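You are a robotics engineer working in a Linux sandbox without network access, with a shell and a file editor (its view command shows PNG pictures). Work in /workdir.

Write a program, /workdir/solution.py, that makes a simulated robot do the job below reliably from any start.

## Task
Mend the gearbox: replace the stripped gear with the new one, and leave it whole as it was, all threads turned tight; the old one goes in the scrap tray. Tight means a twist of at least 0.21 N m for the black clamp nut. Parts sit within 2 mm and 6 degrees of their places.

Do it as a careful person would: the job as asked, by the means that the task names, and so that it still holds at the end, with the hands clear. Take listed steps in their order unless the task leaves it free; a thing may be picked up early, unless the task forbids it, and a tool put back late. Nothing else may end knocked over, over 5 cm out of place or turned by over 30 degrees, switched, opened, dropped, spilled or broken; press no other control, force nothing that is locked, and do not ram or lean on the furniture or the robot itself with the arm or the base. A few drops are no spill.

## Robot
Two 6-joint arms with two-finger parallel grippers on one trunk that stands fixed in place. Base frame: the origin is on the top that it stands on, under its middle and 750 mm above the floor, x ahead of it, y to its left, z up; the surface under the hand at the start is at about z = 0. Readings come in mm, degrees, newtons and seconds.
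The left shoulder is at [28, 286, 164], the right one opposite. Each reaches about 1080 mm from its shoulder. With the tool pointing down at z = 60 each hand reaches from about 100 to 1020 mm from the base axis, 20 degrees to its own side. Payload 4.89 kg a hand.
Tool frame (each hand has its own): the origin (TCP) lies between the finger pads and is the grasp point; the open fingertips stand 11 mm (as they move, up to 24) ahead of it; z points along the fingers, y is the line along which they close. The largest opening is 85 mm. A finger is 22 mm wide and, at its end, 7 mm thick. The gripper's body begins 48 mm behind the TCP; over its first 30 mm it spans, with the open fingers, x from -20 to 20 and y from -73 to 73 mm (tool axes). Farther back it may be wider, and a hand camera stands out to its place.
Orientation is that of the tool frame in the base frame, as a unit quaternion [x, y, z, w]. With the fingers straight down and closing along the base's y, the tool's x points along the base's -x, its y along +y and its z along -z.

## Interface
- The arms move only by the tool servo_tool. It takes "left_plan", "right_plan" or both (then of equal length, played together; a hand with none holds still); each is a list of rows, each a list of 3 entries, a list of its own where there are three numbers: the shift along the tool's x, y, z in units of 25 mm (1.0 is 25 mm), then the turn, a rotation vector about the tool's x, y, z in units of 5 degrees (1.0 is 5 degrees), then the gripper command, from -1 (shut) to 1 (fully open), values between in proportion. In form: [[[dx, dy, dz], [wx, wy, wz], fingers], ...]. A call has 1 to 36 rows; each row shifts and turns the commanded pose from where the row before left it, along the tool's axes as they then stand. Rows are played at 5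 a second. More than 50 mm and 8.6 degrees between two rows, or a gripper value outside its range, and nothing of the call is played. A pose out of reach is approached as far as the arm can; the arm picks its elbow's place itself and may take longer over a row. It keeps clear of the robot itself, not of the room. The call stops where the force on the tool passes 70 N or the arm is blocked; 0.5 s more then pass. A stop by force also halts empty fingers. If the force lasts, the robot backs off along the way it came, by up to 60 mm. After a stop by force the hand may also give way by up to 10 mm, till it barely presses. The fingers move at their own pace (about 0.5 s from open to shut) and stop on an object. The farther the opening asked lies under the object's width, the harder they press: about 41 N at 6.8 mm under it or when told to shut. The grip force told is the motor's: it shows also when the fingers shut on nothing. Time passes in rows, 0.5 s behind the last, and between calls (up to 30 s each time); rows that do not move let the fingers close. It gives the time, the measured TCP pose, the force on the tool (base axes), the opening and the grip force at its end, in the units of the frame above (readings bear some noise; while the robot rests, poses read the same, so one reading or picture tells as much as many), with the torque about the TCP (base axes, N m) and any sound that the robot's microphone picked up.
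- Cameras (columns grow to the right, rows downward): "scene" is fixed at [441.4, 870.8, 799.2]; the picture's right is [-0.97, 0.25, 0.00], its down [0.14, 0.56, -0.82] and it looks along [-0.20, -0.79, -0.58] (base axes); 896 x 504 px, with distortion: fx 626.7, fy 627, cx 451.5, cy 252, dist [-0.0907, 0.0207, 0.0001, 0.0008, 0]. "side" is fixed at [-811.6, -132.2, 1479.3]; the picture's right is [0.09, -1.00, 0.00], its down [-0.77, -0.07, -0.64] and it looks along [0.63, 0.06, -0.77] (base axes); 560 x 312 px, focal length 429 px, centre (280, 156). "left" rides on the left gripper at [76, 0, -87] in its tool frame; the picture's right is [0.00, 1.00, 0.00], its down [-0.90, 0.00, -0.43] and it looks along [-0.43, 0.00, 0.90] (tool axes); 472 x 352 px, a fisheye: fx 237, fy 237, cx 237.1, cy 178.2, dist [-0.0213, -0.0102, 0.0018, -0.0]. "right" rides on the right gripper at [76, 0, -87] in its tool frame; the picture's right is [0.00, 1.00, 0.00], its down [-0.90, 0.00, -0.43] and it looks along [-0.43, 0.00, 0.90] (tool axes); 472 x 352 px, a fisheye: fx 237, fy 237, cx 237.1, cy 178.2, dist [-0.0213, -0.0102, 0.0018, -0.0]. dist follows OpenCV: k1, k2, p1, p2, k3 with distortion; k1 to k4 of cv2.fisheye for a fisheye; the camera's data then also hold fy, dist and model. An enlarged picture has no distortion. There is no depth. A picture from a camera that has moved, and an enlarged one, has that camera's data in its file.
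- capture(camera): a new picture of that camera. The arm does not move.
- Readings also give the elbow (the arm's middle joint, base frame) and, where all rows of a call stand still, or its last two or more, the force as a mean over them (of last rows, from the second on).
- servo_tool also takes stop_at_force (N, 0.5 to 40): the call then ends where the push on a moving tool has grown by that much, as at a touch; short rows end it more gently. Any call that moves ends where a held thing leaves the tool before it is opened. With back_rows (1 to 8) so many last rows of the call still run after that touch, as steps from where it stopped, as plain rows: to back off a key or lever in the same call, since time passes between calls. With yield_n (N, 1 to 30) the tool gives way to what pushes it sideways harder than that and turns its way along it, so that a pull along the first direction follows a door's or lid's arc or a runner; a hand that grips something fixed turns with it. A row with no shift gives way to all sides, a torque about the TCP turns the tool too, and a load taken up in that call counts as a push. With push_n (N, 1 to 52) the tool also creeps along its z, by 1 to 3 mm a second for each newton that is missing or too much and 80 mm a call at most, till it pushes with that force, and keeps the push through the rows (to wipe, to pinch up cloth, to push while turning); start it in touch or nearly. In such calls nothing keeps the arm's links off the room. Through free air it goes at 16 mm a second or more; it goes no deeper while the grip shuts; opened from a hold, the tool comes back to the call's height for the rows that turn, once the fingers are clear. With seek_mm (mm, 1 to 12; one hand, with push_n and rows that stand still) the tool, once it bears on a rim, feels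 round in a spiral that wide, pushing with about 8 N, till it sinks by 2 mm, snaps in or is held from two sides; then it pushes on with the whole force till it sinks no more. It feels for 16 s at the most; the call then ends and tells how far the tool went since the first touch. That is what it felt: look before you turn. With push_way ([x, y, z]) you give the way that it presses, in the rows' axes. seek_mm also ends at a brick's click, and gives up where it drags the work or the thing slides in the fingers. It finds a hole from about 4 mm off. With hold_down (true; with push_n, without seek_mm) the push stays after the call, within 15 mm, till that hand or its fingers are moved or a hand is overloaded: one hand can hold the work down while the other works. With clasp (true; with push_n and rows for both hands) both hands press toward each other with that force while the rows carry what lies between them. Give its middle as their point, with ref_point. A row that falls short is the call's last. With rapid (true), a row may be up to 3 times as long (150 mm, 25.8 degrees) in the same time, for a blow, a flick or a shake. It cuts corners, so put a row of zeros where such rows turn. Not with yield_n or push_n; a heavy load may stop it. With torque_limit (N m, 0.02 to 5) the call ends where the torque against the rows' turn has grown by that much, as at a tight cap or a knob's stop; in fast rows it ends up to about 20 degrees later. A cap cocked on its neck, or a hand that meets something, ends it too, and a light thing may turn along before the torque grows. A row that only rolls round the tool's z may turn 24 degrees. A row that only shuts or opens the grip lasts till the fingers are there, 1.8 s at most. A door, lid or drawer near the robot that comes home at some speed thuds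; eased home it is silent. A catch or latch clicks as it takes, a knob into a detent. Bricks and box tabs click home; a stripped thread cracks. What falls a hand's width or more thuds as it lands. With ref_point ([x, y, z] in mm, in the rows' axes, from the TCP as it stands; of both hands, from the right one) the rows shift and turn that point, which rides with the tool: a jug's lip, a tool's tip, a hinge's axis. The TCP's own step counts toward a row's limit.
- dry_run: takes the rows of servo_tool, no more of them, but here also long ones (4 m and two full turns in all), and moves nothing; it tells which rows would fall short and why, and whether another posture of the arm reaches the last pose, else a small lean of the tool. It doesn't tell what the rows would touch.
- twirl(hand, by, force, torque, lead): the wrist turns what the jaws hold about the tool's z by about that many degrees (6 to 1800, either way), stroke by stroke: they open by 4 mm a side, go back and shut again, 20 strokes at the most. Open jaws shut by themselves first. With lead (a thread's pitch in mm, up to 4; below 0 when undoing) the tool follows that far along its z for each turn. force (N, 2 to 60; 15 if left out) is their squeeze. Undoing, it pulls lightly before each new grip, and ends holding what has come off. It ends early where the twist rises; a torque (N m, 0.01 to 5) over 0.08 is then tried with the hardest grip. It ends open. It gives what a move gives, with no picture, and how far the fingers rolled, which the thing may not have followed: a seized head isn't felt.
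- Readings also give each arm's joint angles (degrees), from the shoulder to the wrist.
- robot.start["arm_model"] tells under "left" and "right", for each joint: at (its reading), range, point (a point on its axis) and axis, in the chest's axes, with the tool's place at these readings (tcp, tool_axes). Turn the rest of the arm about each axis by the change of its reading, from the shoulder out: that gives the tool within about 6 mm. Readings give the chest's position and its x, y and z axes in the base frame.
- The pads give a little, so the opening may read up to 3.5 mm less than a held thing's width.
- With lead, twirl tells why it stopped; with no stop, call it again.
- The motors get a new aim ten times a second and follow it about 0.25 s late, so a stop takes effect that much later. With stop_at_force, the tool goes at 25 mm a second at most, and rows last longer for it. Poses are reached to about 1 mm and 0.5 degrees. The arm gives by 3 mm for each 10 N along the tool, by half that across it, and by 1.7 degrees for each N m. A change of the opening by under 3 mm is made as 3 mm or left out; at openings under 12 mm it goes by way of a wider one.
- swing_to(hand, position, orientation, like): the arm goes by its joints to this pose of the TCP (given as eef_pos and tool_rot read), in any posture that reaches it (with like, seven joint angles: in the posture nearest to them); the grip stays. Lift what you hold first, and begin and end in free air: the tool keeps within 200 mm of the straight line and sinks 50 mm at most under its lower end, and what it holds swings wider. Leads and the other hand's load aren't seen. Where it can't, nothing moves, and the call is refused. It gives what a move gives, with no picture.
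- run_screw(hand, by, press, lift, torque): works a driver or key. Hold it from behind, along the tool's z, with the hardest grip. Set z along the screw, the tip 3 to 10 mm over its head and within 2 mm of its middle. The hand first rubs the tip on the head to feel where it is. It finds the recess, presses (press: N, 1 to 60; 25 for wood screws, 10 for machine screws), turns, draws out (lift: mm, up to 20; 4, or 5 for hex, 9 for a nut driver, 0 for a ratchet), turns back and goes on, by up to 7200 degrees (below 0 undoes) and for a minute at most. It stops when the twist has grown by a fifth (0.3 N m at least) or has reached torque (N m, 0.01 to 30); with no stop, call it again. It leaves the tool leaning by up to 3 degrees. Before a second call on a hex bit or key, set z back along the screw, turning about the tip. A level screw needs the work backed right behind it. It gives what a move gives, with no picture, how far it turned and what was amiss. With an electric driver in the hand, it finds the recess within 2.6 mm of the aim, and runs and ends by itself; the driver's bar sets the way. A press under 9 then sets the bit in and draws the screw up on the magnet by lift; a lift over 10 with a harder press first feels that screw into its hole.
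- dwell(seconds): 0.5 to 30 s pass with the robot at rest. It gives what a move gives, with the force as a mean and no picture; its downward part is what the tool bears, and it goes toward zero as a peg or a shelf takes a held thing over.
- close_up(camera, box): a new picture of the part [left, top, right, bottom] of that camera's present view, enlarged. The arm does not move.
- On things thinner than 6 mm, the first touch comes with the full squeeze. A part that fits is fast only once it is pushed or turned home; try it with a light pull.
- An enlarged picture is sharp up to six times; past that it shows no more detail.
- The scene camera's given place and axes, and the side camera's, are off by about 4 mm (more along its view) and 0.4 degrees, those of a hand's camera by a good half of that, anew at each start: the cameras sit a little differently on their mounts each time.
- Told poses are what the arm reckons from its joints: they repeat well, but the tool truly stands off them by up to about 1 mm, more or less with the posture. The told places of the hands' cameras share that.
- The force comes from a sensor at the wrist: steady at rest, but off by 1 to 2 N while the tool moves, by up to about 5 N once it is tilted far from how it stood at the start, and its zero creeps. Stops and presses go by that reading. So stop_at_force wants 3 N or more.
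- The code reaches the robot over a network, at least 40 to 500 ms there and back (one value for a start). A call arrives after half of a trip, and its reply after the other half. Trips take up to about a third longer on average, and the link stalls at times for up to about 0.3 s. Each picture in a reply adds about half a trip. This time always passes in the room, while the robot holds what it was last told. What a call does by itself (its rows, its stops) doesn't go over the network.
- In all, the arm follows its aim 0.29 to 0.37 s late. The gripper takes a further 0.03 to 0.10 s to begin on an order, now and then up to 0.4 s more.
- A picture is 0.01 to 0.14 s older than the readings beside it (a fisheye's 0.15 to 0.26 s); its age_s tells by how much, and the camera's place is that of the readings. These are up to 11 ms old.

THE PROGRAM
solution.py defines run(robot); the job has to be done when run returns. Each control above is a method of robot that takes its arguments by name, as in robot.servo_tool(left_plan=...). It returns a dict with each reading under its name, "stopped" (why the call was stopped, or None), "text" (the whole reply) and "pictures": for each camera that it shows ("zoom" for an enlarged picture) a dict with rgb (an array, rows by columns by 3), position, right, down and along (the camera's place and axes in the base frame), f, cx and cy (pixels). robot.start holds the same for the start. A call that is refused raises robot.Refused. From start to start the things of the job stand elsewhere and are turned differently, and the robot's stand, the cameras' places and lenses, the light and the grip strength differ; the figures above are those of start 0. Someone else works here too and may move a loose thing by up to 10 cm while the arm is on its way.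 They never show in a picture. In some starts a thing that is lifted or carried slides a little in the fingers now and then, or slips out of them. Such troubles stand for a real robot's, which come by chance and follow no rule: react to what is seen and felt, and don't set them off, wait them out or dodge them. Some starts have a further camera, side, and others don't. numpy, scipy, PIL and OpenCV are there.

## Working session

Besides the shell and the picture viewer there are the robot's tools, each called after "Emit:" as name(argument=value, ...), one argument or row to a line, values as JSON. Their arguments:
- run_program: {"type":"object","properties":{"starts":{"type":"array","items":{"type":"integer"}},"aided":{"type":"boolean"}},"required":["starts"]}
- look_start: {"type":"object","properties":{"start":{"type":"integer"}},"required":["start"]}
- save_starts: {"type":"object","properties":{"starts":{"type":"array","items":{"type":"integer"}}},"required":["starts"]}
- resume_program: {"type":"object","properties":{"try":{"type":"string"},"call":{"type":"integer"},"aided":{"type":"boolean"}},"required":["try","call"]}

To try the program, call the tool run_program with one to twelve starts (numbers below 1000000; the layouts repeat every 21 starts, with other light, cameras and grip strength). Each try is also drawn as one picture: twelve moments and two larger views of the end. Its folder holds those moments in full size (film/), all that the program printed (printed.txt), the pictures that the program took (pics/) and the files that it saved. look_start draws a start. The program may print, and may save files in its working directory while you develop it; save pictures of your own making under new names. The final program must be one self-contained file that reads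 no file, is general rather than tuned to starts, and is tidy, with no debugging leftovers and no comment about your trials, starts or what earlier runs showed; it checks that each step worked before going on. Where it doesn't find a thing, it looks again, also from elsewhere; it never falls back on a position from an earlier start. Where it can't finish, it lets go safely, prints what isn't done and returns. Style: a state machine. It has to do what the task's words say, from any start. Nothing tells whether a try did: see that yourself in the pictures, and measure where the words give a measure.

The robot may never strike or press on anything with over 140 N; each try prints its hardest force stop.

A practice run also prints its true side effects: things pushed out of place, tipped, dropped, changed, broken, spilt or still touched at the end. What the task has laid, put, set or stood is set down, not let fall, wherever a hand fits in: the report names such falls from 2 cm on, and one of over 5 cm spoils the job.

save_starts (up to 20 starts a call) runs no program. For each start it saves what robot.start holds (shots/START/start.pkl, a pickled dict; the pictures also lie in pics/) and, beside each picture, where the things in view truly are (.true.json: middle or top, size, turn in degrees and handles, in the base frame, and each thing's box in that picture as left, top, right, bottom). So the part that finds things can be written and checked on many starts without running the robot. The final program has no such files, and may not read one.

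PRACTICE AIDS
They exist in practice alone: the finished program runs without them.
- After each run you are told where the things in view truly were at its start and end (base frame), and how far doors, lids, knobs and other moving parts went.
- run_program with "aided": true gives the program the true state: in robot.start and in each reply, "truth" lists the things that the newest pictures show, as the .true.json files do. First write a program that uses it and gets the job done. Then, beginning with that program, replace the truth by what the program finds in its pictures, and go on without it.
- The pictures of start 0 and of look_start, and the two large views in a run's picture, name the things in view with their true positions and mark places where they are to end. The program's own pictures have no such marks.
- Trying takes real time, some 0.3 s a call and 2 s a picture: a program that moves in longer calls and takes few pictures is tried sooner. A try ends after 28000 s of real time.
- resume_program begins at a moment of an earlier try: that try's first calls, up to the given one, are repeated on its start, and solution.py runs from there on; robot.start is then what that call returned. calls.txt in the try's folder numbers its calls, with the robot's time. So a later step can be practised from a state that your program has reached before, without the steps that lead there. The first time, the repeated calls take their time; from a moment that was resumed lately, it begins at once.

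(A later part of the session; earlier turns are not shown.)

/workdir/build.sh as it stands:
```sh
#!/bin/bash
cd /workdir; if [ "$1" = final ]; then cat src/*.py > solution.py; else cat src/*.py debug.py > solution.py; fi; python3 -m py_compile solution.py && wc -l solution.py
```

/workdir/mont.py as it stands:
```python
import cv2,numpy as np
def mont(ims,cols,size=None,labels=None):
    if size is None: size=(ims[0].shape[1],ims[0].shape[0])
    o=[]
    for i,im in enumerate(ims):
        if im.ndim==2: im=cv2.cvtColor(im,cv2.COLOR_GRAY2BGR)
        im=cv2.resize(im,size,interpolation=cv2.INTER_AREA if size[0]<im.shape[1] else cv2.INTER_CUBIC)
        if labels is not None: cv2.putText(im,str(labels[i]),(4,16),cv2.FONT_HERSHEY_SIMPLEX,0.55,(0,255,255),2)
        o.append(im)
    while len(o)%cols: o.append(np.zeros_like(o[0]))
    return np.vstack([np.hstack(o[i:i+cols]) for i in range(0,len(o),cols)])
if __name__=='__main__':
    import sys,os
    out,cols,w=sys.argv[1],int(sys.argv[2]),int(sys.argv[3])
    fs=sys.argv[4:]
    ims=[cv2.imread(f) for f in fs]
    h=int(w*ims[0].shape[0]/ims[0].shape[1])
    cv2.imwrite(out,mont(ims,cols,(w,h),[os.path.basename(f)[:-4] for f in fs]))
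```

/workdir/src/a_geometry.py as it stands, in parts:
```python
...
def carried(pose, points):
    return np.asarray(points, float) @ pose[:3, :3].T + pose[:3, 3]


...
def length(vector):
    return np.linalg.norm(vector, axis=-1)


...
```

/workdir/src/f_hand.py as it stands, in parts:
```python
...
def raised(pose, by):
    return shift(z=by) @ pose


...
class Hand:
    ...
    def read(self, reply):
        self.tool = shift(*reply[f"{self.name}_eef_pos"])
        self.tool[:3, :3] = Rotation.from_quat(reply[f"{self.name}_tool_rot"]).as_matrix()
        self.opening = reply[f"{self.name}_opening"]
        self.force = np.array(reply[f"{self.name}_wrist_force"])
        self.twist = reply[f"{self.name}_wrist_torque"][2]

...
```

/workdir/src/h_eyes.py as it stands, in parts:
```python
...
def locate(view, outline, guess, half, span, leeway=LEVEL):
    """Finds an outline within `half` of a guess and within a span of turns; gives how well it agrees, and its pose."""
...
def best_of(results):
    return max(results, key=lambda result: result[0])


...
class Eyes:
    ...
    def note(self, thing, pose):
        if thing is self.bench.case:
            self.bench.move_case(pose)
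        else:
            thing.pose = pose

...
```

```bash
cd /workdir && cat src/h_eyes.py src/i_job.py
```

```text
# ---------------------------------------------------------------------------------------------- finding things

LEVEL = (2, 2, 0, 0, 0, 2)


def sweep(span, outline, step):
    """Turns that cover a span finely enough for a search with this step."""
    count = int(np.radians(span) * length(outline[:, :2]).max() / (1.6 * step)) + 1
    count = 7 * (count // 7 + 1) if count > 3 else count
    return (np.arange(count) - (count - 1) / 2) * span / count


def locate(view, outline, guess, half, span, leeway=LEVEL):
    """Finds an outline within `half` of a guess and within a span of turns; gives how well it agrees, and its pose."""
    step = max(0.45, 1.1 / view.scale(guess[:3, 3]), half / 150)
    pose = search([view], outline, guess, half, step, sweep(span, outline, step))[0][1]
    pose = fit([view], outline, pose, leeway)
    share, count = agreement(view, outline, pose)
    return share * min(1.0, count / (0.25 * len(outline))), pose


def best_of(results):
    return max(results, key=lambda result: result[0])


def red_tray(views, centre, half):
    """The pose of the largest red area, if a gear fits into it."""
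    points, red = grid([*centre[:2], 10], half, 3), False
    for view in views:
        r, g, b = np.moveaxis(view.sample(view.tone, points), -1, 0)
        red |= (r - g > 0.45) & (g - b < 0.3 * (r - g)) & view.sees(points)
    red = ndimage.binary_fill_holes(red)
    depth = 3 * ndimage.distance_transform_edt(red)
    if depth.max() < 40:
        return None
    areas = ndimage.label(red)[0]
    (x, y), (long, wide), angle = cv2.minAreaRect(points[areas == areas.flat[depth.argmax()], :2].astype(np.float32))
    return upright([x, y, 0], angle + 90 * (wide > long))


class Eyes:
    """Keeps the bench up to date from the hand cameras' pictures."""
    SURE = 0.5

    def __init__(self, bench, room, planner):
        self.bench, self.room, self.planner = bench, room, planner
        self.overviews = []

    def overlook(self, hand):
        self.overviews.append(hand.look())
        self.room.add(self.overviews[-1])

    def guesses(self, thing):
        """The likeliest poses of the gearbox or of the spares tray in the overviews."""
        middle, half = shift(x=300), (300, 820)
        if thing is self.bench.case:
            found = search(self.overviews, self.bench.case_sketch(), middle, half, 3, np.arange(0, 360, 4), 3)
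            return [pose for score, pose in found if score > 0.2]

        def lightness(pose):
            points = grid(pose[:3, 3], 30, 10)
            return max([view.sample(view.tone, points).mean() - np.median(view.tone[table_in(view)])
                        for view in self.overviews if view.sees(points).all()], default=-1)

        outline = np.vstack([rectangle(149, 129, 14), circle(29, 10)])
        found = search(self.overviews, outline, middle, half, 3, np.arange(0, 180, 3), 8)
        return [pose for score, pose in found if score > 0.2 and lightness(pose) > 0][:3]

    def vantages(self, point):
        """Takes a hand to look down on a point from high above, each time from another side."""
        tools, leans = [], []
        for yaw, lean in itertools.product(range(0, 360, 30), (15, 0, -15)):
            tool = pointing_down(point, yaw, lean)
            tools.append(tool @ shift(14, 0, -300))
            leans.append(0.3 * (15 - lean))
        tools, taken = np.array(tools), []
        for _ in range(3):
            options = []
            for hand in self.planner.hands:
                costs = self.planner.costs(hand, tools[:, None], hand.tips(), travelling=True)
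                costs += self.planner.effort(hand, hand.aim, tools) + leans + 100 * bool(hand.load)
                costs += sum(40 * np.maximum(tools[:, :3, 0] @ side, 0) for side in taken)
                options.append((-costs.min(), hand, tools[costs.argmin()]))
            merit, hand, tool = best_of(options)
            if merit == -np.inf:
                return
            taken.append(tool[:3, 0])
            self.planner.make_way(hand, [tool])
            self.planner.travel(hand, tool)
            yield hand

    def find(self, thing, guess, tries=3):
        """Looks for a thing from high above, around a guessed pose. Tells whether it is there."""
        point = guess[:3, 3] + thing.size[2] / 2 * UP
        for hand in itertools.islice(self.vantages(point), tries):
            if thing is self.bench.scrap:
                pose = red_tray([hand.look()], point, 240)
                if pose is not None:
                    thing.pose = pose
                    return True
                continue
            view = hand.look_at(point, 160)
            if thing is self.bench.case:
                found = search([view], self.bench.case_sketch(), guess, 130, 2, np.arange(-60, 61, 3))[0][1]
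                outline, span = self.bench.case_outline(), 6
            else:
                step = 2.0 if thing is self.bench.cover else 0.8
                yaws = sweep(thing.period, thing.outline, step)
                found = search([view], thing.outline, guess, 135, step, yaws)[0][1]
                outline, span = thing.outline, 6 if thing is self.bench.cover else thing.period
            view = hand.look_at(carried(found, outline[:, :3].mean(0)), thing.size[0] / 2 + 15)
            share, pose = locate(view, outline, found, 8, span)
            if share > 0.8 * self.SURE:
                self.note(thing, pose)
                return True
        return False

    def note(self, thing, pose):
        if thing is self.bench.case:
            self.bench.move_case(pose)
        else:
            thing.pose = pose

    def calibrate(self, hand, thing):
        """Works out how the camera sits on its hand, from a thing seen at several angles of the wrist."""
        outline = self.bench.case_outline() if thing is self.bench.case else thing.outline
        home, views, poses = hand.aim, [], []
        low, high = self.planner.roll_range(hand, home)
        present = hand.posture().roll[0]
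        middle = np.clip(present, low + 110, high - 110) if high - low > 220 else (low + high) / 2
        rolls = np.clip(middle + np.array([-110, 0, 110]) * (1 if present < middle else -1), low, high)
        for roll in rolls:
            hand.roll(roll - hand.posture().roll[0])
            hand.follow([hand.aim])
            view = hand.look_at(carried(thing.pose, outline[:, :3].mean(0)), thing.size[0] / 2 + 12)
            span = thing.period if thing.period < 360 else 5
            share, pose = best_of(locate(view, outline, raised(thing.pose, z), 14, span, (2, 2, 2, 0, 0, 2))
                                  for z in (-4, 0, 4))
            if share > 0.8 * self.SURE:
                views.append(view)
                poses.append(pose)
        hand.roll(present - hand.posture().roll[0])
        hand.follow([home])
        if len(views) < 3:
            return False
        terms = np.vstack([np.hstack([np.eye(3)[:, :2], -view.pose[:3, :3]]) for view in views])
        seen = np.concatenate([pose[:3, 3] - thing.pose[2, 3] * UP for pose in poses])
        solution, misfit = np.linalg.lstsq(terms, seen, rcond=None)[:2]
        if misfit.sum() > 6:
            return False
        for view in views:
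            view.pose = view.pose @ shift(*solution[2:])
        self.note(thing, upright([*solution[:2], thing.pose[2, 3]], yaw_of(poses[1])))
        for view in views:
            view.screens = self.bench.screens()
        pose, error = fit(views, outline, thing.pose, LEVEL, mount_leeway=(1.5, 1.5, 1.5, 0.25, 0.25, 0.25))
        self.note(thing, pose)
        hand.mount_error, hand.calibrated = hand.mount_error @ shift(*solution[2:]) @ error, True
        return True

    def sight_case(self, hand):
        """Measures the gearbox and the parts in it from close by. Gives the parts that sit in their places."""
        bench, case = self.bench, self.bench.case
        view = hand.look_at(carried(case.pose, [-8, 0, 76]), 88)
        held = [(hand.tool @ hand.hold @ shift(z=z), radius) for radius, z in hand.load.discs] if hand.load else []
        view.screens = held
        pose = locate(view, bench.case_outline(), case.pose, 14, 10)[1]
        before = case.pose
        bench.move_case(pose)
        view.screens = held + bench.screens()
        for part in bench.inside():
            if 0 < part.period < 360:
                share, pose = locate(view, part.outline, part.pose, 1, min(part.period, 30), (0.3, 0.3, 0, 0, 0, 2))
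                if share > 0.8 * self.SURE:
                    part.pose = upright(part.pose[:3, 3], yaw_of(pose))
        outline = bench.case_outline()
        bench.move_case(fit([view], outline, case.pose, LEVEL))
        share, count = agreement(view, outline, case.pose)
        if share < 0.8 * self.SURE or count < 100:
            bench.move_case(before)
            return False
        return True

    def sight(self, hand, part):
        """Measures a part that lies under the hand. Tells whether it is about where it was thought to be."""
        if part.place == "case" and not self.sight_case(hand):
            return False
        view = hand.look_at(carried(part.pose, [part.middle / 2, 0, part.size[2] / 2]), min(part.size[0] / 2 + 18, 85))
        if part.place == "case":
            view.screens = self.bench.screens()
        span = part.period if part.period < 360 else 8
        share, pose = locate(view, part.outline, part.pose, 3 if part.place == "case" else 15, span)
        if share > self.SURE:
            part.pose = pose
        return share > self.SURE

    def sight_load(self, hand):
        """Measures how a part sits in the fingers. Tells whether it could be made out."""
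        part, expected = hand.load, hand.tool @ hand.hold
        view = hand.look_at(carried(expected, part.size[2] / 2 * UP), min(part.size[0] / 2 + 14, 80))
        share, pose = locate(view, part.outline, expected, 4, min(part.period, 10), (1, 1, 0.5, 0.5, 0.5, 2))
        if share > self.SURE:
            hand.hold = inverse(hand.tool) @ pose
        return share > self.SURE


# ---------------------------------------------------------------------------------------------- the job

TIGHT, TIGHT_ENOUGH = 0.35, 0.27


class Mender:
    """The state machine. Each state is a method that checks its own result and returns the next state."""

    def __init__(self, robot):
        self.hands = [Hand(robot, "left"), Hand(robot, "right")]
        self.bench, self.room = Bench(), Room()
        self.planner = Planner(self.hands, self.room)
        self.eyes = Eyes(self.bench, self.room, self.planner)
        self.hand = self.part = self.goal = self.grasp = self.target = self.taker = None
        self.tight = False
        self.setbacks = 0

    def run(self):
        state = self.survey
        while state:
            try:
                state = state()
            except Trouble as trouble:
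                print(f"{state.__name__}: {trouble}")
                self.setbacks += 1
                state = self.recover if self.setbacks < 6 else None

    # ---- getting to know the table

    def survey(self):
        bench, planner, eyes = self.bench, self.planner, self.eyes
        for hand in self.hands:
            hand.move(raised(hand.aim, max(420 - hand.aim[2, 3], 0)))
        for hand in sorted(self.hands, key=lambda hand: hand.side * hand.aim[1, 3]):
            for x, y, yaw in ((470, 200, 90), (300, 130, 0), (300, 350, 0)):
                tool = pointing_down([x, y * hand.side, 440], yaw * hand.side, 25)
                planner.make_way(hand, [tool])
                planner.travel(hand, tool)
                eyes.overlook(hand)
        bench.scrap.pose = red_tray(eyes.overviews, [300, 0], (380, 900))
        case_guesses, spares_guesses = eyes.guesses(bench.case), eyes.guesses(bench.spares)
        if bench.scrap.pose is None or not case_guesses or not spares_guesses:
            raise Trouble("things not found")
        bench.move_case(case_guesses[0])
        bench.spares.pose = spares_guesses[0]
        planner.things = bench.standing
        self.room.update(bench.standing())
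        if not eyes.find(bench.new, raised(bench.spares.pose, bench.TRAY_FLOOR)):
            raise Trouble("new gear not found")
        if not eyes.find(bench.case, bench.case.pose):
            raise Trouble("gearbox not found")
        return self.choose

    # ---- deciding

    def choose(self):
        """Picks the next part to move and where it goes."""
        bench = self.bench
        if bench.old.place == "case":
            self.part = bench.inside()[-1]
        elif bench.old.place != "scrap":
            self.part = bench.old
        else:
            self.part = next((part for part in bench.parts[2:] if part.place != "case"), bench.nut)
            if self.tight:
                return self.finish
        self.goal = "scrap" if self.part is bench.old else "table" if bench.old.place == "case" else "case"
        return self.approach

    def targets(self):
        """The poses in which the part may end."""
        if self.goal == "case":
            return self.bench.seats(self.part)
        spots = [(0, 0)] + [(x, y) for x in (-22, 22) for y in (-14, 14)]
        return [self.bench.scrap.pose @ upright([x, y, self.bench.TRAY_FLOOR], yaw)
                for x, y in spots for yaw in range(0, 360, 60)]

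    def stations(self, tool):
        """The poses that a hand passes to put a part down."""
        return [tool, hovering(tool)] + [stood_off(tool)] * (self.goal == "case")

    def plan(self, hands):
        """Chooses the hand and its grasp. Where no hand reaches both ends, the part goes by way of the table."""
        part, planner = self.part, self.planner
        fingers = finger_balls(part.width + 14)
        for relay, leans in ((False, (0,)), (False, (-15, 15)), (True, (0, -15, 15))):
            options = []
            grasps = np.array([part.grasp(yaw, lean * (part is not self.bench.nut))
                               for lean in leans for yaw in part.grasp_yaws])
            tools = part.pose @ grasps
            for hand in hands:
                costs = planner.costs(hand, [[tool, hovering(tool)] for tool in tools], fingers)
                costs += planner.effort(hand, hand.aim, tools) + 12 * (not hand.calibrated) + 4 * (hand is not self.hand)
                if part is self.bench.cover:
                    costs += 10 * np.abs(grasps[:, 0, 0])
                for index in np.argsort(costs)[:12]:
                    if self.goal != "table" and not relay and costs[index] < min([np.inf] + [o[0] for o in options]):
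                        ends = [self.stations(target @ grasps[index]) for target in self.targets()]
                        costs[index] += (planner.costs(hand, ends, fingers)
                                         + planner.effort(hand, tools[index], np.array(ends)[:, 0])).min()
                    options.append((costs[index], hand, grasps[index]))
            cost, hand, grasp = min(options, key=lambda option: option[0])
            if cost < np.inf:
                self.hand, self.grasp = hand, grasp
                self.taker = planner.other(hand) if relay else None
                return
        raise Trouble(f"no hand reaches the {part.name}")

    # ---- taking a part

    def approach(self):
        """Hovers over the part and measures it."""
        part = self.part
        self.plan(self.hands)
        hand, tool = self.hand, part.pose @ self.grasp
        hand.spread = WIDE_OPEN
        self.planner.make_way(hand, [tool, hovering(tool)])
        self.planner.travel(hand, hovering(tool))
        mark = self.bench.case if part.place == "case" else part
        if not ((hand.calibrated or self.eyes.calibrate(hand, mark)) and self.eyes.sight(hand, part)):
            if not self.eyes.find(mark, mark.pose):
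                raise Trouble(f"the {mark.name} is not to be seen")
            raise Trouble(f"the {mark.name} was not where it had been")
        return self.take

    def take(self):
        """Comes down around the part and shuts the fingers on it."""
        hand, part = self.hand, self.part
        self.plan([hand])
        tool = part.pose @ self.grasp
        if apart(hovering(tool), hand.aim) > 6 or length(turn_of(inverse(tool) @ hand.aim)) > 8:
            self.planner.travel(hand, hovering(tool))
        top = max(part.pose[2, 3] + part.size[2], 88 * (part.place == "case"))
        clear = top + 8 - part.pose[2, 3] - part.bite
        hand.spread = part.width + 12
        hand.move(raised(tool, clear), 30)
        if part.place != "case":
            if not self.eyes.sight(hand, part) or apart(part.pose @ self.grasp, tool) > 3:
                raise Trouble(f"the {part.name} has moved")
            tool = part.pose @ self.grasp
        hand.take_stock()
        if hand.feel(tool, 6, 5):
            raise Trouble(f"the fingers met something above the {part.name}")
        hand.set_fingers(SHUT)
        if abs(hand.opening - part.width) > 3:
            hand.set_fingers(hand.opening + 12)
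            raise Trouble(f"the fingers did not close on the {part.name}")
        hand.load, hand.hold = part, inverse(hand.tool) @ part.pose
        hand.hold[1, 3] = 0
        return self.unscrew if part is self.bench.nut and part.place == "case" else self.lift

    def thread_holds(self):
        """Pulls lightly at the nut."""
        start = self.hand.aim
        held = self.hand.feel(raised(start, 3), 3, 1)
        return held

    def regrip(self, tool, roll):
        """Lets go of the nut and takes it again with the wrist at another angle."""
        hand = self.hand
        hand.spread = self.bench.nut.width + 8
        hand.follow([hand.aim, shift(*tool[:3, 3] - hand.aim[:3, 3]) @ hand.aim])
        hand.roll(roll - hand.posture().roll[0])
        hand.set_fingers(SHUT)

    def unscrew(self):
        hand, tool = self.hand, self.hand.aim
        low, high = self.planner.roll_range(hand, tool)
        turned = 0.0
        while turned < 12 * 360:
            stroke = hand.posture().roll[0] - low
            hand.roll(-stroke, -stroke / 360)
            turned += stroke
            if not self.thread_holds():
                return self.lift
            self.regrip(raised(tool, min(turned / 360, 6)), high)
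        raise Trouble("the nut does not come off")

    def lift(self):
        hand, part = self.hand, self.part
        top = hovering(hand.aim)
        if part.place == "case":
            for wiggle in (2, -4, 4, None):
                if not hand.feel(raised(hand.aim, top[2, 3] - hand.aim[2, 3]), 5, 5):
                    break
                if wiggle is None:
                    raise Trouble(f"the {part.name} is stuck")
                hand.roll(wiggle)
        else:
            hand.move(top, 25)
        part.place = "hand"
        return self.aim if self.goal == "case" and not self.taker else self.set_down

    # ---- putting a part down

    def pick_target(self, targets, costs=0.0):
        """Of poses for the held part, the one that the hand gets to best."""
        hand = self.hand
        ends = np.array([self.stations(target @ inverse(hand.hold)) for target in targets])
        costs = costs + self.planner.costs(hand, ends, finger_balls(self.part.width + 14))
        costs += self.planner.effort(hand, hand.aim, ends[:, 0])
        if costs.min() == np.inf:
            raise Trouble(f"the {hand.name} hand reaches no place for the {self.part.name}")
        self.planner.make_way(hand, ends[costs.argmin()])
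        return targets[costs.argmin()]

    def parking_place(self):
        """A pose for the held part on bare table, well clear of all else."""
        hand, part = self.hand, self.part
        here = hand.aim @ hand.hold
        spots = self.room.floor[::2, ::2].reshape(-1, 3)
        spots = spots[(self.room.bare_radius(spots) > 40) & (length(spots - here[:3, 3]) < 520)]
        yaws = yaw_of(here) + np.arange(0, 360, 30 if part is self.bench.cover else 90)
        poses = np.array([upright(spot, yaw) for spot in spots for yaw in yaws])
        footprint = riding(poses, np.vstack([part.balls(), [0, 0, 10, 38]]))
        room = np.min([self.room.bare_radius(footprint[..., :3])]
                      + [thing.level_distance(footprint[..., :3]) for thing in self.bench.standing()], 0)
        room = (room - footprint[..., 3]).min(1)
        costs = length(poses[:, :2, 3] - here[:2, 3]) / 15 + 0.7 * np.maximum(45 - room, 0) + 1e6 * (room < 10)
        if self.taker:
            distance = length((poses[:, :3, 3] - shoulder_of(self.taker.side))[:, :2])
            costs += 1e6 * ((distance < 270) | (distance > 850))
        best = [index for index in np.argsort(costs)[:500] if costs[index] < 1e6]
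        if not best:
            raise Trouble(f"there is no free place for the {part.name}")
        return self.pick_target(poses[best], costs[best])

    def set_down(self):
        hand, part, bench = self.hand, self.part, self.bench
        to_scrap = self.goal == "scrap" and not self.taker
        if to_scrap:
            targets = self.targets()
            self.target = self.pick_target(targets, np.array([0.2 * apart(t, bench.scrap.pose) for t in targets]))
        else:
            self.goal = "table"
            self.target = self.parking_place()
        self.planner.travel(hand, hovering(self.target @ inverse(hand.hold)))
        if to_scrap:
            seen = red_tray([hand.look()], self.target[:3, 3], 200)
        self.eyes.sight_load(hand)
        tool = self.target @ inverse(hand.hold)
        hand.move(raised(tool, 30 if to_scrap else 12), 25)
        if not hand.feel(raised(tool, -5), 4):
            raise Trouble(f"nothing was felt under the {part.name}")
        return self.release

    def release(self):
        """Lets go, draws back and sees that the part stands where it should."""
        hand, part = self.hand, self.part
        hand.set_fingers(part.width + 12)
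        part.pose, part.place, hand.load = self.target, self.goal, None
        hand.move(hovering(hand.aim), 30)
        hand.set_fingers(WIDE_OPEN)
        if not self.eyes.sight(hand, part):
            raise Trouble(f"the {part.name} does not stand where it was put")
        return self.choose

    # ---- building up

    def aim(self):
        """Measures the gearbox and the held part, and brings the part over its seat."""
        hand, part = self.hand, self.part
        target = self.pick_target(self.targets())
        self.planner.travel(hand, stood_off(target @ inverse(hand.hold)))
        if not self.eyes.sight_case(hand):
            raise Trouble("the gearbox is not where it had been")
        self.eyes.sight_load(hand)
        self.target = min(self.targets(), key=lambda seat: abs(wrap(yaw_of(seat) - yaw_of(target))))
        hand.move(hovering(self.target @ inverse(hand.hold)), 30)
        return self.seat

    def height(self):
        """How far the held part is above its seat."""
        return (self.hand.tool @ self.hand.hold)[2, 3] - self.target[2, 3]

    def seat(self):
        """Lowers the part onto its shaft, feeling for the hole and turning teeth into mesh where need be."""
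        hand, part, bench = self.hand, self.part, self.bench
        tool = self.target @ inverse(hand.hold)
        entry = {bench.new: 87, bench.output: 90, bench.cover: 98, bench.nut: 87}[part] - part.seat[2]
        hand.move(raised(tool, entry + 5), 10)
        hand.take_stock()
        hand.follow(between(hand.aim, raised(tool, entry + 2), 2)
                    + between(raised(tool, entry + 2), raised(tool, -3), 2), stop_at_force=5)
        if part is bench.nut:
            if self.thread_holds():
                return self.tighten
            hand.feel(raised(hand.aim, -8), 4)
            hand.press([hand.aim] * 3, 8, seek_mm=4)
            if self.thread_holds():
                return self.tighten
            raise Trouble("the nut did not catch its thread")
        if self.height() > 13:
            hand.press([hand.aim] * 3, 8, seek_mm=4)
        for angle in (4, -8, 12):
            if 1.5 < self.height() < 13:
                held = hand.aim @ hand.hold
                turns = np.linspace(0, angle, abs(angle) + 1)[1:]
                hand.press([held @ turn(z=by) @ inverse(hand.hold) for by in turns], 4)
        if self.height() > 4:
            raise Trouble(f"the {part.name} did not go home")
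        return self.release

    def tighten(self):
        hand = self.hand
        tool = self.target @ self.part.grasp(0)
        low, high = self.planner.roll_range(hand, hand.aim)
        turned = 0.0
        hand.follow([raised(hand.aim, -1)])
        while turned < 12 * 360:
            start = hand.posture().roll[0]
            snug = hand.roll(high - start, (high - start) / 360, torque_limit=0.12)
            turned += hand.posture().roll[0] - start
            if snug:
                break
            self.regrip(raised(tool, max(5.8 - turned / 360, 0)), low)
        self.regrip(tool, min(hand.posture().roll[0], high - 60))
        slack = hand.twist
        for _ in range(15):
            hand.roll(4)
            if hand.twist - slack > TIGHT:
                self.tight = True
                return self.release
        raise Trouble("the nut does not get tight")

    # ---- ending

    def recover(self):
        hand = self.hand
        if hand.aim[2, 3] < HOVER_HEIGHT - 1:
            hand.feel(hovering(hand.aim), 10, 5)
        if hand.load and hand.opening < 0.5 * hand.load.width:
            hand.load = None
            hand.set_fingers(WIDE_OPEN)
            for viewer in self.eyes.vantages(hand.aim[:3, 3] * [1, 1, 0]):
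                viewer.look()
            return None
        if hand.load:
            return self.aim if self.goal == "case" and not self.taker else self.set_down
        return self.choose

    def finish(self):
        hand = self.hand
        rests = self.planner.rests(hand)
        self.planner.travel(hand, rests[0])


def run(robot):
    Mender(robot).run()
```

```bash
cd /workdir && cat debug.py dev.py mock.py truth.py sv.py
```

```text
# ======================= development wrapper
import builtins, pickle, time as _time, os as _os, traceback as _tb
_T={'t':0.0,'n':0,'pic':0,'truth':{}, 'cpu':_time.process_time()}
def log(*a):
    with open('log.txt','a') as f: builtins.print('%d/%.0f'%(_T['n'],_T['t']),*a,file=f)
def print(*a):
    log('PRINT',*a); builtins.print(*a)
def _f(v,n=1): return '('+' '.join('%.*f'%(n,x) for x in v)+')'
def _ps(T): return '%s y%.1f t%.1f'%(_f(T[:3,3]),yaw_of(T),tilt_of(T))
class _Robot:
    def __init__(s,r): s._r=r; s.start=r.start; s.Refused=r.Refused
    def __getattr__(s,name):
        f=getattr(s._r,name)
        def g(**k):
            o=f(**k); _T['n']+=1; _T['t']=o.get('time') or _T['t']
            if name=='servo_tool':
                h='left' if 'left_plan' in k else 'right'
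                log('   ',h[0],len(k[h+'_plan']),{a:b for a,b in k.items() if 'plan' not in a and a!='push_way'} or '',_f(o[h+'_eef_pos']),'q%.0f'%o[h+'_joint angles'][6],'F',_f(o[h+'_wrist_force']),'T%.2f'%o[h+'_wrist_torque'][2],'op',o[h+'_opening'],o[h+'_finger_force'],
                    *[l.replace("the force on the tool changed by as much as was asked; the commanded pose now lies on the row's line, as far along as the tool got",'touch')[:260] for l in o['text'].split('\n') if not l.startswith(('time','left_','right_','chest','right joints','left joints'))])
            if name=='dry_run' and 'fall short' in o['text']: log('    DRY',o['text'][:200])
            if o.get('truth'): _T['truth']={t['name']:t for t in o['truth']}
            return o
        return g
_N={'gearbox':'gearbox case','pinion':'brass pinion','output gear':'orange output gear','cover':'clear gearbox cover','clamp nut':'black clamp nut'}
def _err(th,pose=None):
    t=_T['truth'].get(_N.get(th.name,th.name)); pose=th.pose if pose is None else pose
    if not t or pose is None: return ''
    return 'err %s y%.0f truetilt %s'%(_f(carried(pose,[th.middle,0,th.size[2]/2])-t['centre']),wrap(yaw_of(pose)-t['yaw'],th.period or 1e-3),t['tilt'])
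def _wrap(cls,name,after=None,before=None):
    f=getattr(cls,name)
    def g(*a,**k):
        if before: before(*a,**k)
        r=f(*a,**k)
        if after: after(r,*a,**k)
        return r
    g.__name__=name; setattr(cls,name,g)
def _saveview(v,hand,*a):
    _T['pic']+=1; v.id=_T['pic']
    pickle.dump(dict(data=v.data,err=hand.mount_error,tool=v.tool,opening=v.opening,truth=_T['truth'],hand=hand.name,load=hand.load and hand.load.name,hold=hand.hold,
        things={t.name:(t.pose,getattr(t,'place',None)) for t in [_T['m'].bench.case,_T['m'].bench.scrap,_T['m'].bench.spares]+_T['m'].bench.parts},state=_T.get('state'),part=_T['m'].part and _T['m'].part.name),open('v%03d.pkl'%v.id,'wb'))
_wrap(Hand,'look',_saveview); _wrap(Hand,'look_at',_saveview)
_locate=locate
def locate(view,outline,guess,*a,**k):
    r=_locate(view,outline,guess,*a,**k)
    log('      loc v%s n%d share %.2f'%(getattr(view,'id','?'),len(outline),r[0]),_ps(r[1]),'d',_f(r[1][:3,3]-guess[:3,3]),'%.1f'%wrap(yaw_of(r[1])-yaw_of(guess)))
    return r
_wrap(Eyes,'sight',lambda r,s,h,p,*a,**k:log('  sight',p.name,r,_ps(p.pose),_err(p)))
_wrap(Eyes,'sight_case',lambda r,s,h,*a,**k:log('  sight_case',r,_ps(s.bench.case.pose),_err(s.bench.case)))
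_wrap(Eyes,'sight_load',lambda r,s,h:log('  sight_load',r,'hold',_f(h.hold[:3,3]),_ps(h.tool@h.hold),_err(h.load,h.tool@h.hold)))
_wrap(Eyes,'find',lambda r,s,t,*a,**k:log('  find',t.name,r,t.pose is not None and _ps(t.pose),_err(t)))
_wrap(Eyes,'calibrate',lambda r,s,h,t:log('  calibrate',h.name,r,_f(h.mount_error[:3,3],2),_f(turn_of(h.mount_error),2),_err(t)))
def _enter(n):
    def f(s,*a):
        _T['state']=n; log('STATE',n,s.part and s.part.name,s.goal,s.hand and s.hand.name,'cpu%.0f'%(_time.process_time()-_T['cpu']))
    return f
for _n in STATES if 'STATES' in globals() else 'survey identify approach take unscrew lift set_down release aim seat tighten run_down recover finish give_up search check inspect scrap park'.split():
    if hasattr(Mender,_n): _wrap(Mender,_n,before=_enter(_n))
def run(robot):
    try:
        m=_T['m']=Mender(_Robot(robot)); m.run()
    except Exception: log(_tb.format_exc()); raise
    log('END')
import glob,pickle,sys,os,time
for _f in sorted(glob.glob('/workdir/src/*.py')): exec(compile(open(_f).read(),_f,'exec'))
from mont import mont
np.set_printoptions(suppress=True,linewidth=200,precision=2)
def load(f,err=np.eye(4),h=None):
    P=pickle.load(open(f,'rb')); st=P['state']
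    h=h or min(('left','right'),key=lambda h:np.linalg.norm(np.array(st[h+'_eef_pos'])-P['position']))
    T=shift(*st[h+'_eef_pos']); T[:3,:3]=Rotation.from_quat(st[h+'_tool_rot']).as_matrix()
    v=View(P,err,T,st[h+'_opening']); v.hand=h; v.truth={t['name']:t for t in P.get('truth') or []}; return v
def draw(v,items,k=2,crop=None):
    im=cv2.resize(np.ascontiguousarray((255*(v.rgb[...,::-1]/255.)**0.7).astype(np.uint8)),None,fx=k,fy=k,interpolation=cv2.INTER_CUBIC)
    for o,pose in items:
        X=carried(pose,o[:,:3]); s=v.sees(X)
        for u,ok in zip(v.project(X),s):
            if np.abs(u).max()<3000: cv2.circle(im,tuple((((u+.5)*k-.5)*16).astype(int).tolist()),14,(0,255,0) if ok else (0,0,255),-1,cv2.LINE_AA,4)
    return im
def ps(T): return '(%.2f %.2f %.2f) yaw %.2f tilt %.2f'%(*T[:3,3],yaw_of(T),tilt_of(T))
def loadv(f):
    d=pickle.load(open(f,'rb')); v=View(d['data'],d['err'],d['tool'],d['opening']); v.d=d; v.truth=d['truth']; return v
def why(pl,hand,goal):
    print('from',ps(hand.aim),hand.posture().roll,'to',ps(goal),hand.posture(goal).roll)
    other=pl.other(hand).posture().whole
    for track in pl.ways(hand,goal):
        fine=np.array([hand.aim]+[pose for a, b in zip([hand.aim, *track], track) for pose in between(a, b, 16)])
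        firm,loose,balls=pl.margins(hand,fine,hand.tips()); P=Posture(hand.side,fine)
        print(len(track),'z%d'%fine[:,2,3].max(),'firm %.0f (%.0f %.0f) slack %.0f mast %.0f other %.0f short %.0f'%(firm.min(),firm[0],firm[-1],P.slack.min(),gap(balls,MAST).min(),gap(balls,other).min(),(np.minimum(12, loose[[0, -1]].min(0) - 3) - loose).max()))
"""kinematic mock: perception replaced by truth; checks planning in all layouts"""
import sys,os
from dev import *
from truth import truth,start
import json
def full_truth(s):
    T={}
    for k in (s%21,s%21+21):
        if k<40: T.update(truth(k))
    for f in glob.glob(f'/workdir/runs/008_start{s%21}/sv*.pkl'): T.update(load(f).truth)
    for f in glob.glob(f'/workdir/overviews/{s%21}/*.pkl'): T.update(loadv(f).truth)
    T.setdefault('gearbox leaflet',dict(centre=[-170,600,133],yaw=70))
    return T
class Mock:
    class Refused(Exception): pass
    def __init__(s,n):
        s.start=start(n); s.T=full_truth(n); s.t=0; s.n=0; s.pose={}; s.op={}; s.minleaf=1e9; s.mins={}
        for h in ('left','right'):
            T=shift(*s.start[h+'_eef_pos']); T[:3,:3]=Rotation.from_quat(s.start[h+'_tool_rot']).as_matrix(); s.pose[h]=T; s.op[h]=85
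        s.thread=2100; s.on=True
        L=s.T['gearbox leaflet']; s.leaf=upright([*L['centre'][:2],0],L['yaw'])
        if carried(inverse(s.leaf),s.T['gearbox case']['centre'])[1]>0: s.leaf=s.leaf@turn(z=180)
        s.leafpts=carried(s.leaf,[[x,-96+t*140,t*265] for x in np.linspace(-210,210,30) for t in np.linspace(0,1,22)])
    def dry_run(s,**k): s.t+=.3; return {'text':'ok'}
    def servo_tool(s,**k):
        h='left' if 'left_plan' in k else 'right'; rows=k[h+'_plan']; assert 1<=len(rows)<=36; stop=None; m=s.m
        hand=[x for x in m.hands if x.name==h][0]; tw=0
        for d,w,g in rows:
            assert length(np.array(d))*25<=50 and (length(np.array(w))*5<=8.6 or (abs(w[2])*5<=24 and abs(w[0])+abs(w[1])<1e-5)),(d,w); assert -1<=g<=1
            new=s.pose[h]@shift(*np.array(d)*25)@turn(*np.array(w)*5)
            s.op[h]=max((g+1)*42.5,m.part.width if m.part and hand is m.hand else 0); s.t+=.2
            if hand.load is m.bench.nut and g==-1 and s.on:
                s.thread+=w[2]*5; tw=max(0,s.thread-2090)*.013
                if 'torque_limit' in k and tw>.12: stop='torque'
                if 'stop_at_force' in k and d[2]<0:
                    if s.thread>0: stop="row's line"; break
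                    s.on=False
            if hand.load and 'stop_at_force' in k and new[2,3]<s.pose[h][2,3]:
                isn=hand.load is m.bench.nut and m.goal=='case'
                if (new@hand.hold)[2,3]<m.target[2,3]+6*isn-1:
                    if isn: s.on=True; s.thread=1
                    stop="row's line"; break
            s.pose[h]=new
            P=Posture(hand.side,new[None]); B=np.hstack([P.whole,riding(new[None],hand.tips())])
            o=m.planner.other(hand)
            for n,v in (('leaf',gap(B,np.c_[s.leafpts,np.zeros(len(s.leafpts))])[0]),('other',gap(B,o.posture().whole)[0]),('own',gap(P.end,P.root)[0]),('mast',gap(B,MAST)[0]),('slack',P.slack[0])): s.mins[n]=min(s.mins.get(n,1e9),round(v))
            if stop: break
        s.t+=.8; s.n+=1
        o={'stopped':stop,'text':'','time':s.t}
        for h in s.pose: o.update({h+'_eef_pos':s.pose[h][:3,3],h+'_tool_rot':Rotation.from_matrix(s.pose[h][:3,:3]).as_quat(),h+'_opening':s.op[h],h+'_wrist_force':[0,0,0],h+'_wrist_torque':[0,0,tw],h+'_finger_force':33})
        return o
def go(n,verbose=False):
    r=Mock(n); m=r.m=Mender(r); T=r.T; b=m.bench; E=m.eyes
    P=lambda k,z=0,c='centre':upright([*T[k][c][:2],z],T[k]['yaw'])
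    def overlook(hand):
        if getattr(r,'done',0): return
        r.done=1; fs=glob.glob(f'/workdir/overviews/{n%21}/*.pkl')
        if fs:
            for f in fs: m.room.add(loadv(f))
        else:
            R=m.room; loc=carried(inverse(r.leaf),R.floor); occ=(abs(loc[...,0])<215)&(abs(loc[...,1])<100)
            occ|=(R.floor[...,0]>(330 if n%21==12 else 620))
            R.seen_free[:]=R.seen_free|~occ[...,None]
            for s in (1,-1,0): R.seen_free[length(R.floor-[60*abs(s),420*s,0])<85,0]=False
    E.overlook=overlook
    globals()['red_tray']=sys.modules['dev'].red_tray=lambda *a:P('gears scrap',0,'top')
    E.guesses=lambda t:[P('gearbox case') if t is b.case else P('new gear')]
    def find(t,g,tries=3):
        for hand in E.vantages(g[:3,3]+t.size[2]/2*UP): E.note(t,g); return True
    E.find=find
    def cal(h,t): m.planner.roll_range(h,h.aim); h.calibrated=True; r.t+=12; return True
    E.calibrate=cal
    for k in dir(E):
        if k.startswith('sight') or k.startswith('confirm'): setattr(E,k,lambda *a,**k:True)
    for h in m.hands: h.look=lambda:None
    tv=m.planner.travel
    def travel(h,g):
        try: tv(h,g)
        except Trouble:
            if os.environ.get('WHY'): why(m.planner,h,g); sys.exit()
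            raise
    m.planner.travel=travel
    out=[]; rel=m.release
    def release():
        out.append('%s:%s%s>%s'%(m.part.name[:3],m.hand.name[0],'%.0f'%(180-tilt_of(m.hand.aim)) if tilt_of(m.hand.aim)<175 else '',m.goal[0] if m.goal!='table' else '(%d,%d)'%tuple(m.target[:2,3]))); return rel()
    m.release=release
    t=time.time(); m.run()
    print(n,'OK' if m.tight else 'FAIL','t%.0f n%d cpu%.0f'%(r.t,r.n,time.time()-t),T['gearbox case']['centre'][:2],r.mins,' '.join(out),flush=True)
if __name__=='__main__':
    for n in map(int,sys.argv[1:]): go(n)
import json,pickle
def truth(s):
    T={}
    for c in ['scene','side','left','right']:
        try:
            for t in json.load(open(f'/workdir/shots/{s}/pics/000_{c}.true.json'))['things']: T.setdefault(t['name'],{}).update(t)
        except Exception as e: pass
    return T
def start(s): return pickle.load(open(f'/workdir/shots/{s}/start.pkl','rb'))
from dev import *
# sv.py out cols width run:id,id ...
ims=[];L=[]
for a in sys.argv[4:]:
    r,ids=a.split(':'); d=glob.glob(f'runs/{r}*')[0] if '_' not in r else glob.glob('runs/'+r.replace('_','_start'))[0]
    for i in ids.split(','):
        v=loadv(d+'/v%03d.pkl'%int(i)); im=draw(v,[],1)
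        if im.shape[0]!=im.shape[1]: im=cv2.copyMakeBorder(im,0,im.shape[1]-im.shape[0],0,0,0)
        ims.append(im); L.append(f'{r}:{i} {v.d["state"]}')
w=int(sys.argv[3]); cv2.imwrite(sys.argv[1],mont(ims,int(sys.argv[2]),(w,w),L))
```

```bash
cd /workdir && python3 - <<'EOF'
import re
p='src/h_eyes.py'; s=open(p).read()
s=s.replace('''def best_of(results):
    return max(results, key=lambda result: result[0])
''','''def best_of(results):
    return max(results, key=lambda result: result[0])


def locate_in_depth(view, outline, guess, half, span):
    """Like locate, for a camera whose place along its view is not well known."""
    step = length(view.eye - carried(guess, outline[:, :3].mean(0))) / 70
    heights = np.linspace(-12, 12, int(24 / step) + 2)
    return best_of(locate(view, outline, raised(guess, z), half, span, (2, 2, step, 0, 0, 2)) for z in heights)
''')
s=s.replace('''            share, pose = locate(view, outline, found, 8, span)
            if share > 0.8 * self.SURE:
                self.note(thing, pose)
''','''            share, pose = locate_in_depth(view, outline, found, 8, span)
            if share > 0.8 * self.SURE:
                self.note(thing, raised(pose, guess[2, 3] - pose[2, 3]))
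''')
s=s.replace('''            share, pose = best_of(locate(view, outline, raised(thing.pose, z), 14, span, (2, 2, 2, 0, 0, 2))
                                  for z in (-4, 0, 4))
''','''            share, pose = locate_in_depth(view, outline, thing.pose, 14, span)
''')
open(p,'w').write(s)
p='src/i_job.py'; s=open(p).read()
s=s.replace("& (length(spots - here[:3, 3]) < 520)]","& (length(spots - here[:3, 3]) < 520) & (spots[:, 0] > 70)]")
open(p,'w').write(s)
EOF
./build.sh
```

```text
1480 solution.py
```

Emit:
run_program(
  starts=[1,2,3,4],
  aided=true,
)

```text
start 1: the program ran to its end; ended at 315 s after 171 calls; force stops 0; side effects: none; picture: runs/012_start1/film.png
truly, at the start (base frame, mm): gearbox case middle [199.0, 56.0, 45.0], turned -116.0 degrees; brass pinion middle [224.0, 106.0, 59.0], turned -116.0 degrees; new gear middle [206.0, 311.0, 14.0], turned -89.0 degrees; orange output gear middle [185.0, 27.0, 82.0], turned -116.0 degrees; clear gearbox cover middle [199.0, 56.0, 84.0], turned -116.0 degrees; black clamp nut middle [206.0, 70.0, 93.0], turned -116.0 degrees; stripped gear middle [206.0, 70.0, 64.0], turned -116.0 degrees; gears scrap top [230.0, -295.0, 4.0], turned -64.0 degrees; gearbox leaflet middle [435.0, 66.0, 133.0], turned -91.0 degrees; blue t-shirt middle [311.0, 572.0, 28.0], its own corners (two of the hem, then the upper outer ends) [[252.0, 520.0, 2.0], [290.0, 608.0, 1.0], [369.0, 508.0, 1.0], [327.0, 525.0, 37.0]], the middle of its top edge [335.0, 535.0, 29.0], 22% lying open
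truly, at the end (base frame, mm): gearbox case middle [199.0, 56.0, 45.0], turned -116.0 degrees; brass pinion middle [223.0, 106.0, 59.0], turned -116.0 degrees; new gear middle [206.0, 311.0, 14.0], turned -89.0 degrees; orange output gear middle [149.0, -80.0, 17.0], turned -116.0 degrees; clear gearbox cover middle [387.0, -267.0, 8.0], turned 124.0 degrees; black clamp nut middle [249.0, -121.0, 13.0], turned -112.0 degrees; stripped gear middle [226.0, -324.0, 14.0], turned -65.0 degrees; gears scrap top [230.0, -295.0, 4.0], turned -64.0 degrees
approach: the right arm has no free way
approach: the right arm has no free way
approach: the right arm has no free way
approach: the right arm has no free way
approach: the right arm has no free way
approach: the right arm has no free way

start 2: the program ran to its end; ended at 551 s after 284 calls; force stops 0; side effects: none; picture: runs/012_start2/film.png
truly, at the start (base frame, mm): gearbox case middle [208.0, 21.0, 45.0], turned -73.0 degrees; brass pinion middle [192.0, 75.0, 59.0], turned -73.0 degrees; new gear middle [207.0, 235.0, 14.0], turned -108.0 degrees; orange output gear middle [218.0, -9.0, 82.0], turned -73.0 degrees; clear gearbox cover middle [208.0, 21.0, 84.0], turned -73.0 degrees; black clamp nut middle [203.0, 36.0, 93.0], turned -73.0 degrees; stripped gear middle [203.0, 36.0, 64.0], turned -73.0 degrees; gears scrap top [203.0, -343.0, 4.0], turned -94.0 degrees; gearbox leaflet middle [470.0, 9.0, 133.0], turned -85.0 degrees
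truly, at the end (base frame, mm): gearbox case middle [207.0, 20.0, 45.0], turned -72.0 degrees; brass pinion middle [190.0, 73.0, 59.0], turned -72.0 degrees; new gear middle [202.0, 35.0, 64.0], turned -72.0 degrees; orange output gear middle [217.0, -11.0, 82.0], turned -162.0 degrees; clear gearbox cover middle [207.0, 20.0, 84.0], turned -72.0 degrees; black clamp nut middle [202.0, 35.0, 93.0], turned -99.0 degrees; stripped gear middle [198.0, -332.0, 14.0], turned -123.0 degrees; gears scrap top [203.0, -343.0, 4.0], turned -94.0 degrees

start 3: the program ran to its end; ended at 533 s after 325 calls; force stops 0; side effects: none; picture: runs/012_start3/film.png
truly, at the start (base frame, mm): gearbox case middle [153.0, -75.0, 45.0], turned -86.0 degrees; brass pinion middle [149.0, -19.0, 59.0], turned -86.0 degrees; new gear middle [205.0, 223.0, 14.0], turned -124.0 degrees; orange output gear middle [156.0, -107.0, 82.0], turned -86.0 degrees; clear gearbox cover middle [153.0, -75.0, 84.0], turned -86.0 degrees; black clamp nut middle [152.0, -59.0, 93.0], turned -86.0 degrees; stripped gear middle [152.0, -59.0, 64.0], turned -86.0 degrees; gears scrap top [198.0, -375.0, 4.0], turned -96.0 degrees; gearbox leaflet middle [468.0, -100.0, 133.0], turned -77.0 degrees; green plug middle [376.0, -646.0, 11.0], turned -180.0 degrees; green plug middle [332.0, -646.0, 11.0], turned 180.0 degrees; red plug middle [294.0, -648.0, 10.0], turned -180.0 degrees; scrap tray middle [198.0, -375.0, 26.0], turned -96.0 degrees; red plug middle [250.0, -648.0, 10.0], turned -180.0 degrees; blue plug middle [212.0, -648.0, 9.0], turned -180.0 degrees; green lead middle [354.0, -748.0, 7.0]
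truly, at the end (base frame, mm): gearbox case middle [153.0, -79.0, 45.0], turned -85.0 degrees; brass pinion middle [148.0, -23.0, 59.0], turned -86.0 degrees; new gear middle [151.0, -63.0, 64.0], turned -176.0 degrees; orange output gear middle [156.0, -111.0, 82.0], turned -85.0 degrees; clear gearbox cover middle [153.0, -79.0, 84.0], turned -85.0 degrees; black clamp nut middle [152.0, -63.0, 93.0], turned -145.0 degrees; stripped gear middle [194.0, -371.0, 14.0], turned -127.0 degrees; gears scrap top [198.0, -375.0, 4.0], turned -96.0 degrees

start 4: the program ran to its end; ended at 536 s after 319 calls; force stops 0; side effects: none; picture: runs/012_start4/film.png
truly, at the start (base frame, mm): gearbox case middle [178.0, 22.0, 45.0], turned -39.0 degrees; new gear middle [294.0, 294.0, 14.0], turned -85.0 degrees; orange output gear middle [203.0, 2.0, 82.0], turned -39.0 degrees; clear gearbox cover middle [178.0, 22.0, 84.0], turned -39.0 degrees; black clamp nut middle [166.0, 32.0, 93.0], turned -39.0 degrees; stripped gear middle [166.0, 32.0, 64.0], turned -39.0 degrees; gears scrap top [242.0, -329.0, 4.0], turned -65.0 degrees; gearbox leaflet middle [463.0, -37.0, 133.0], turned -89.0 degrees; spares tray middle [298.0, 294.0, 21.0], turned -85.0 degrees
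truly, at the end (base frame, mm): gearbox case middle [177.0, 23.0, 45.0], turned -40.0 degrees; brass pinion middle [134.0, 59.0, 59.0], turned -39.0 degrees; new gear middle [165.0, 34.0, 64.0], turned -130.0 degrees; orange output gear middle [202.0, 3.0, 82.0], turned -40.0 degrees; clear gearbox cover middle [177.0, 23.0, 84.0], turned -38.0 degrees; black clamp nut middle [165.0, 33.0, 93.0], turned -72.0 degrees; stripped gear middle [241.0, -328.0, 14.0], turned -64.0 degrees; gears scrap top [242.0, -329.0, 4.0], turned -65.0 degrees
```

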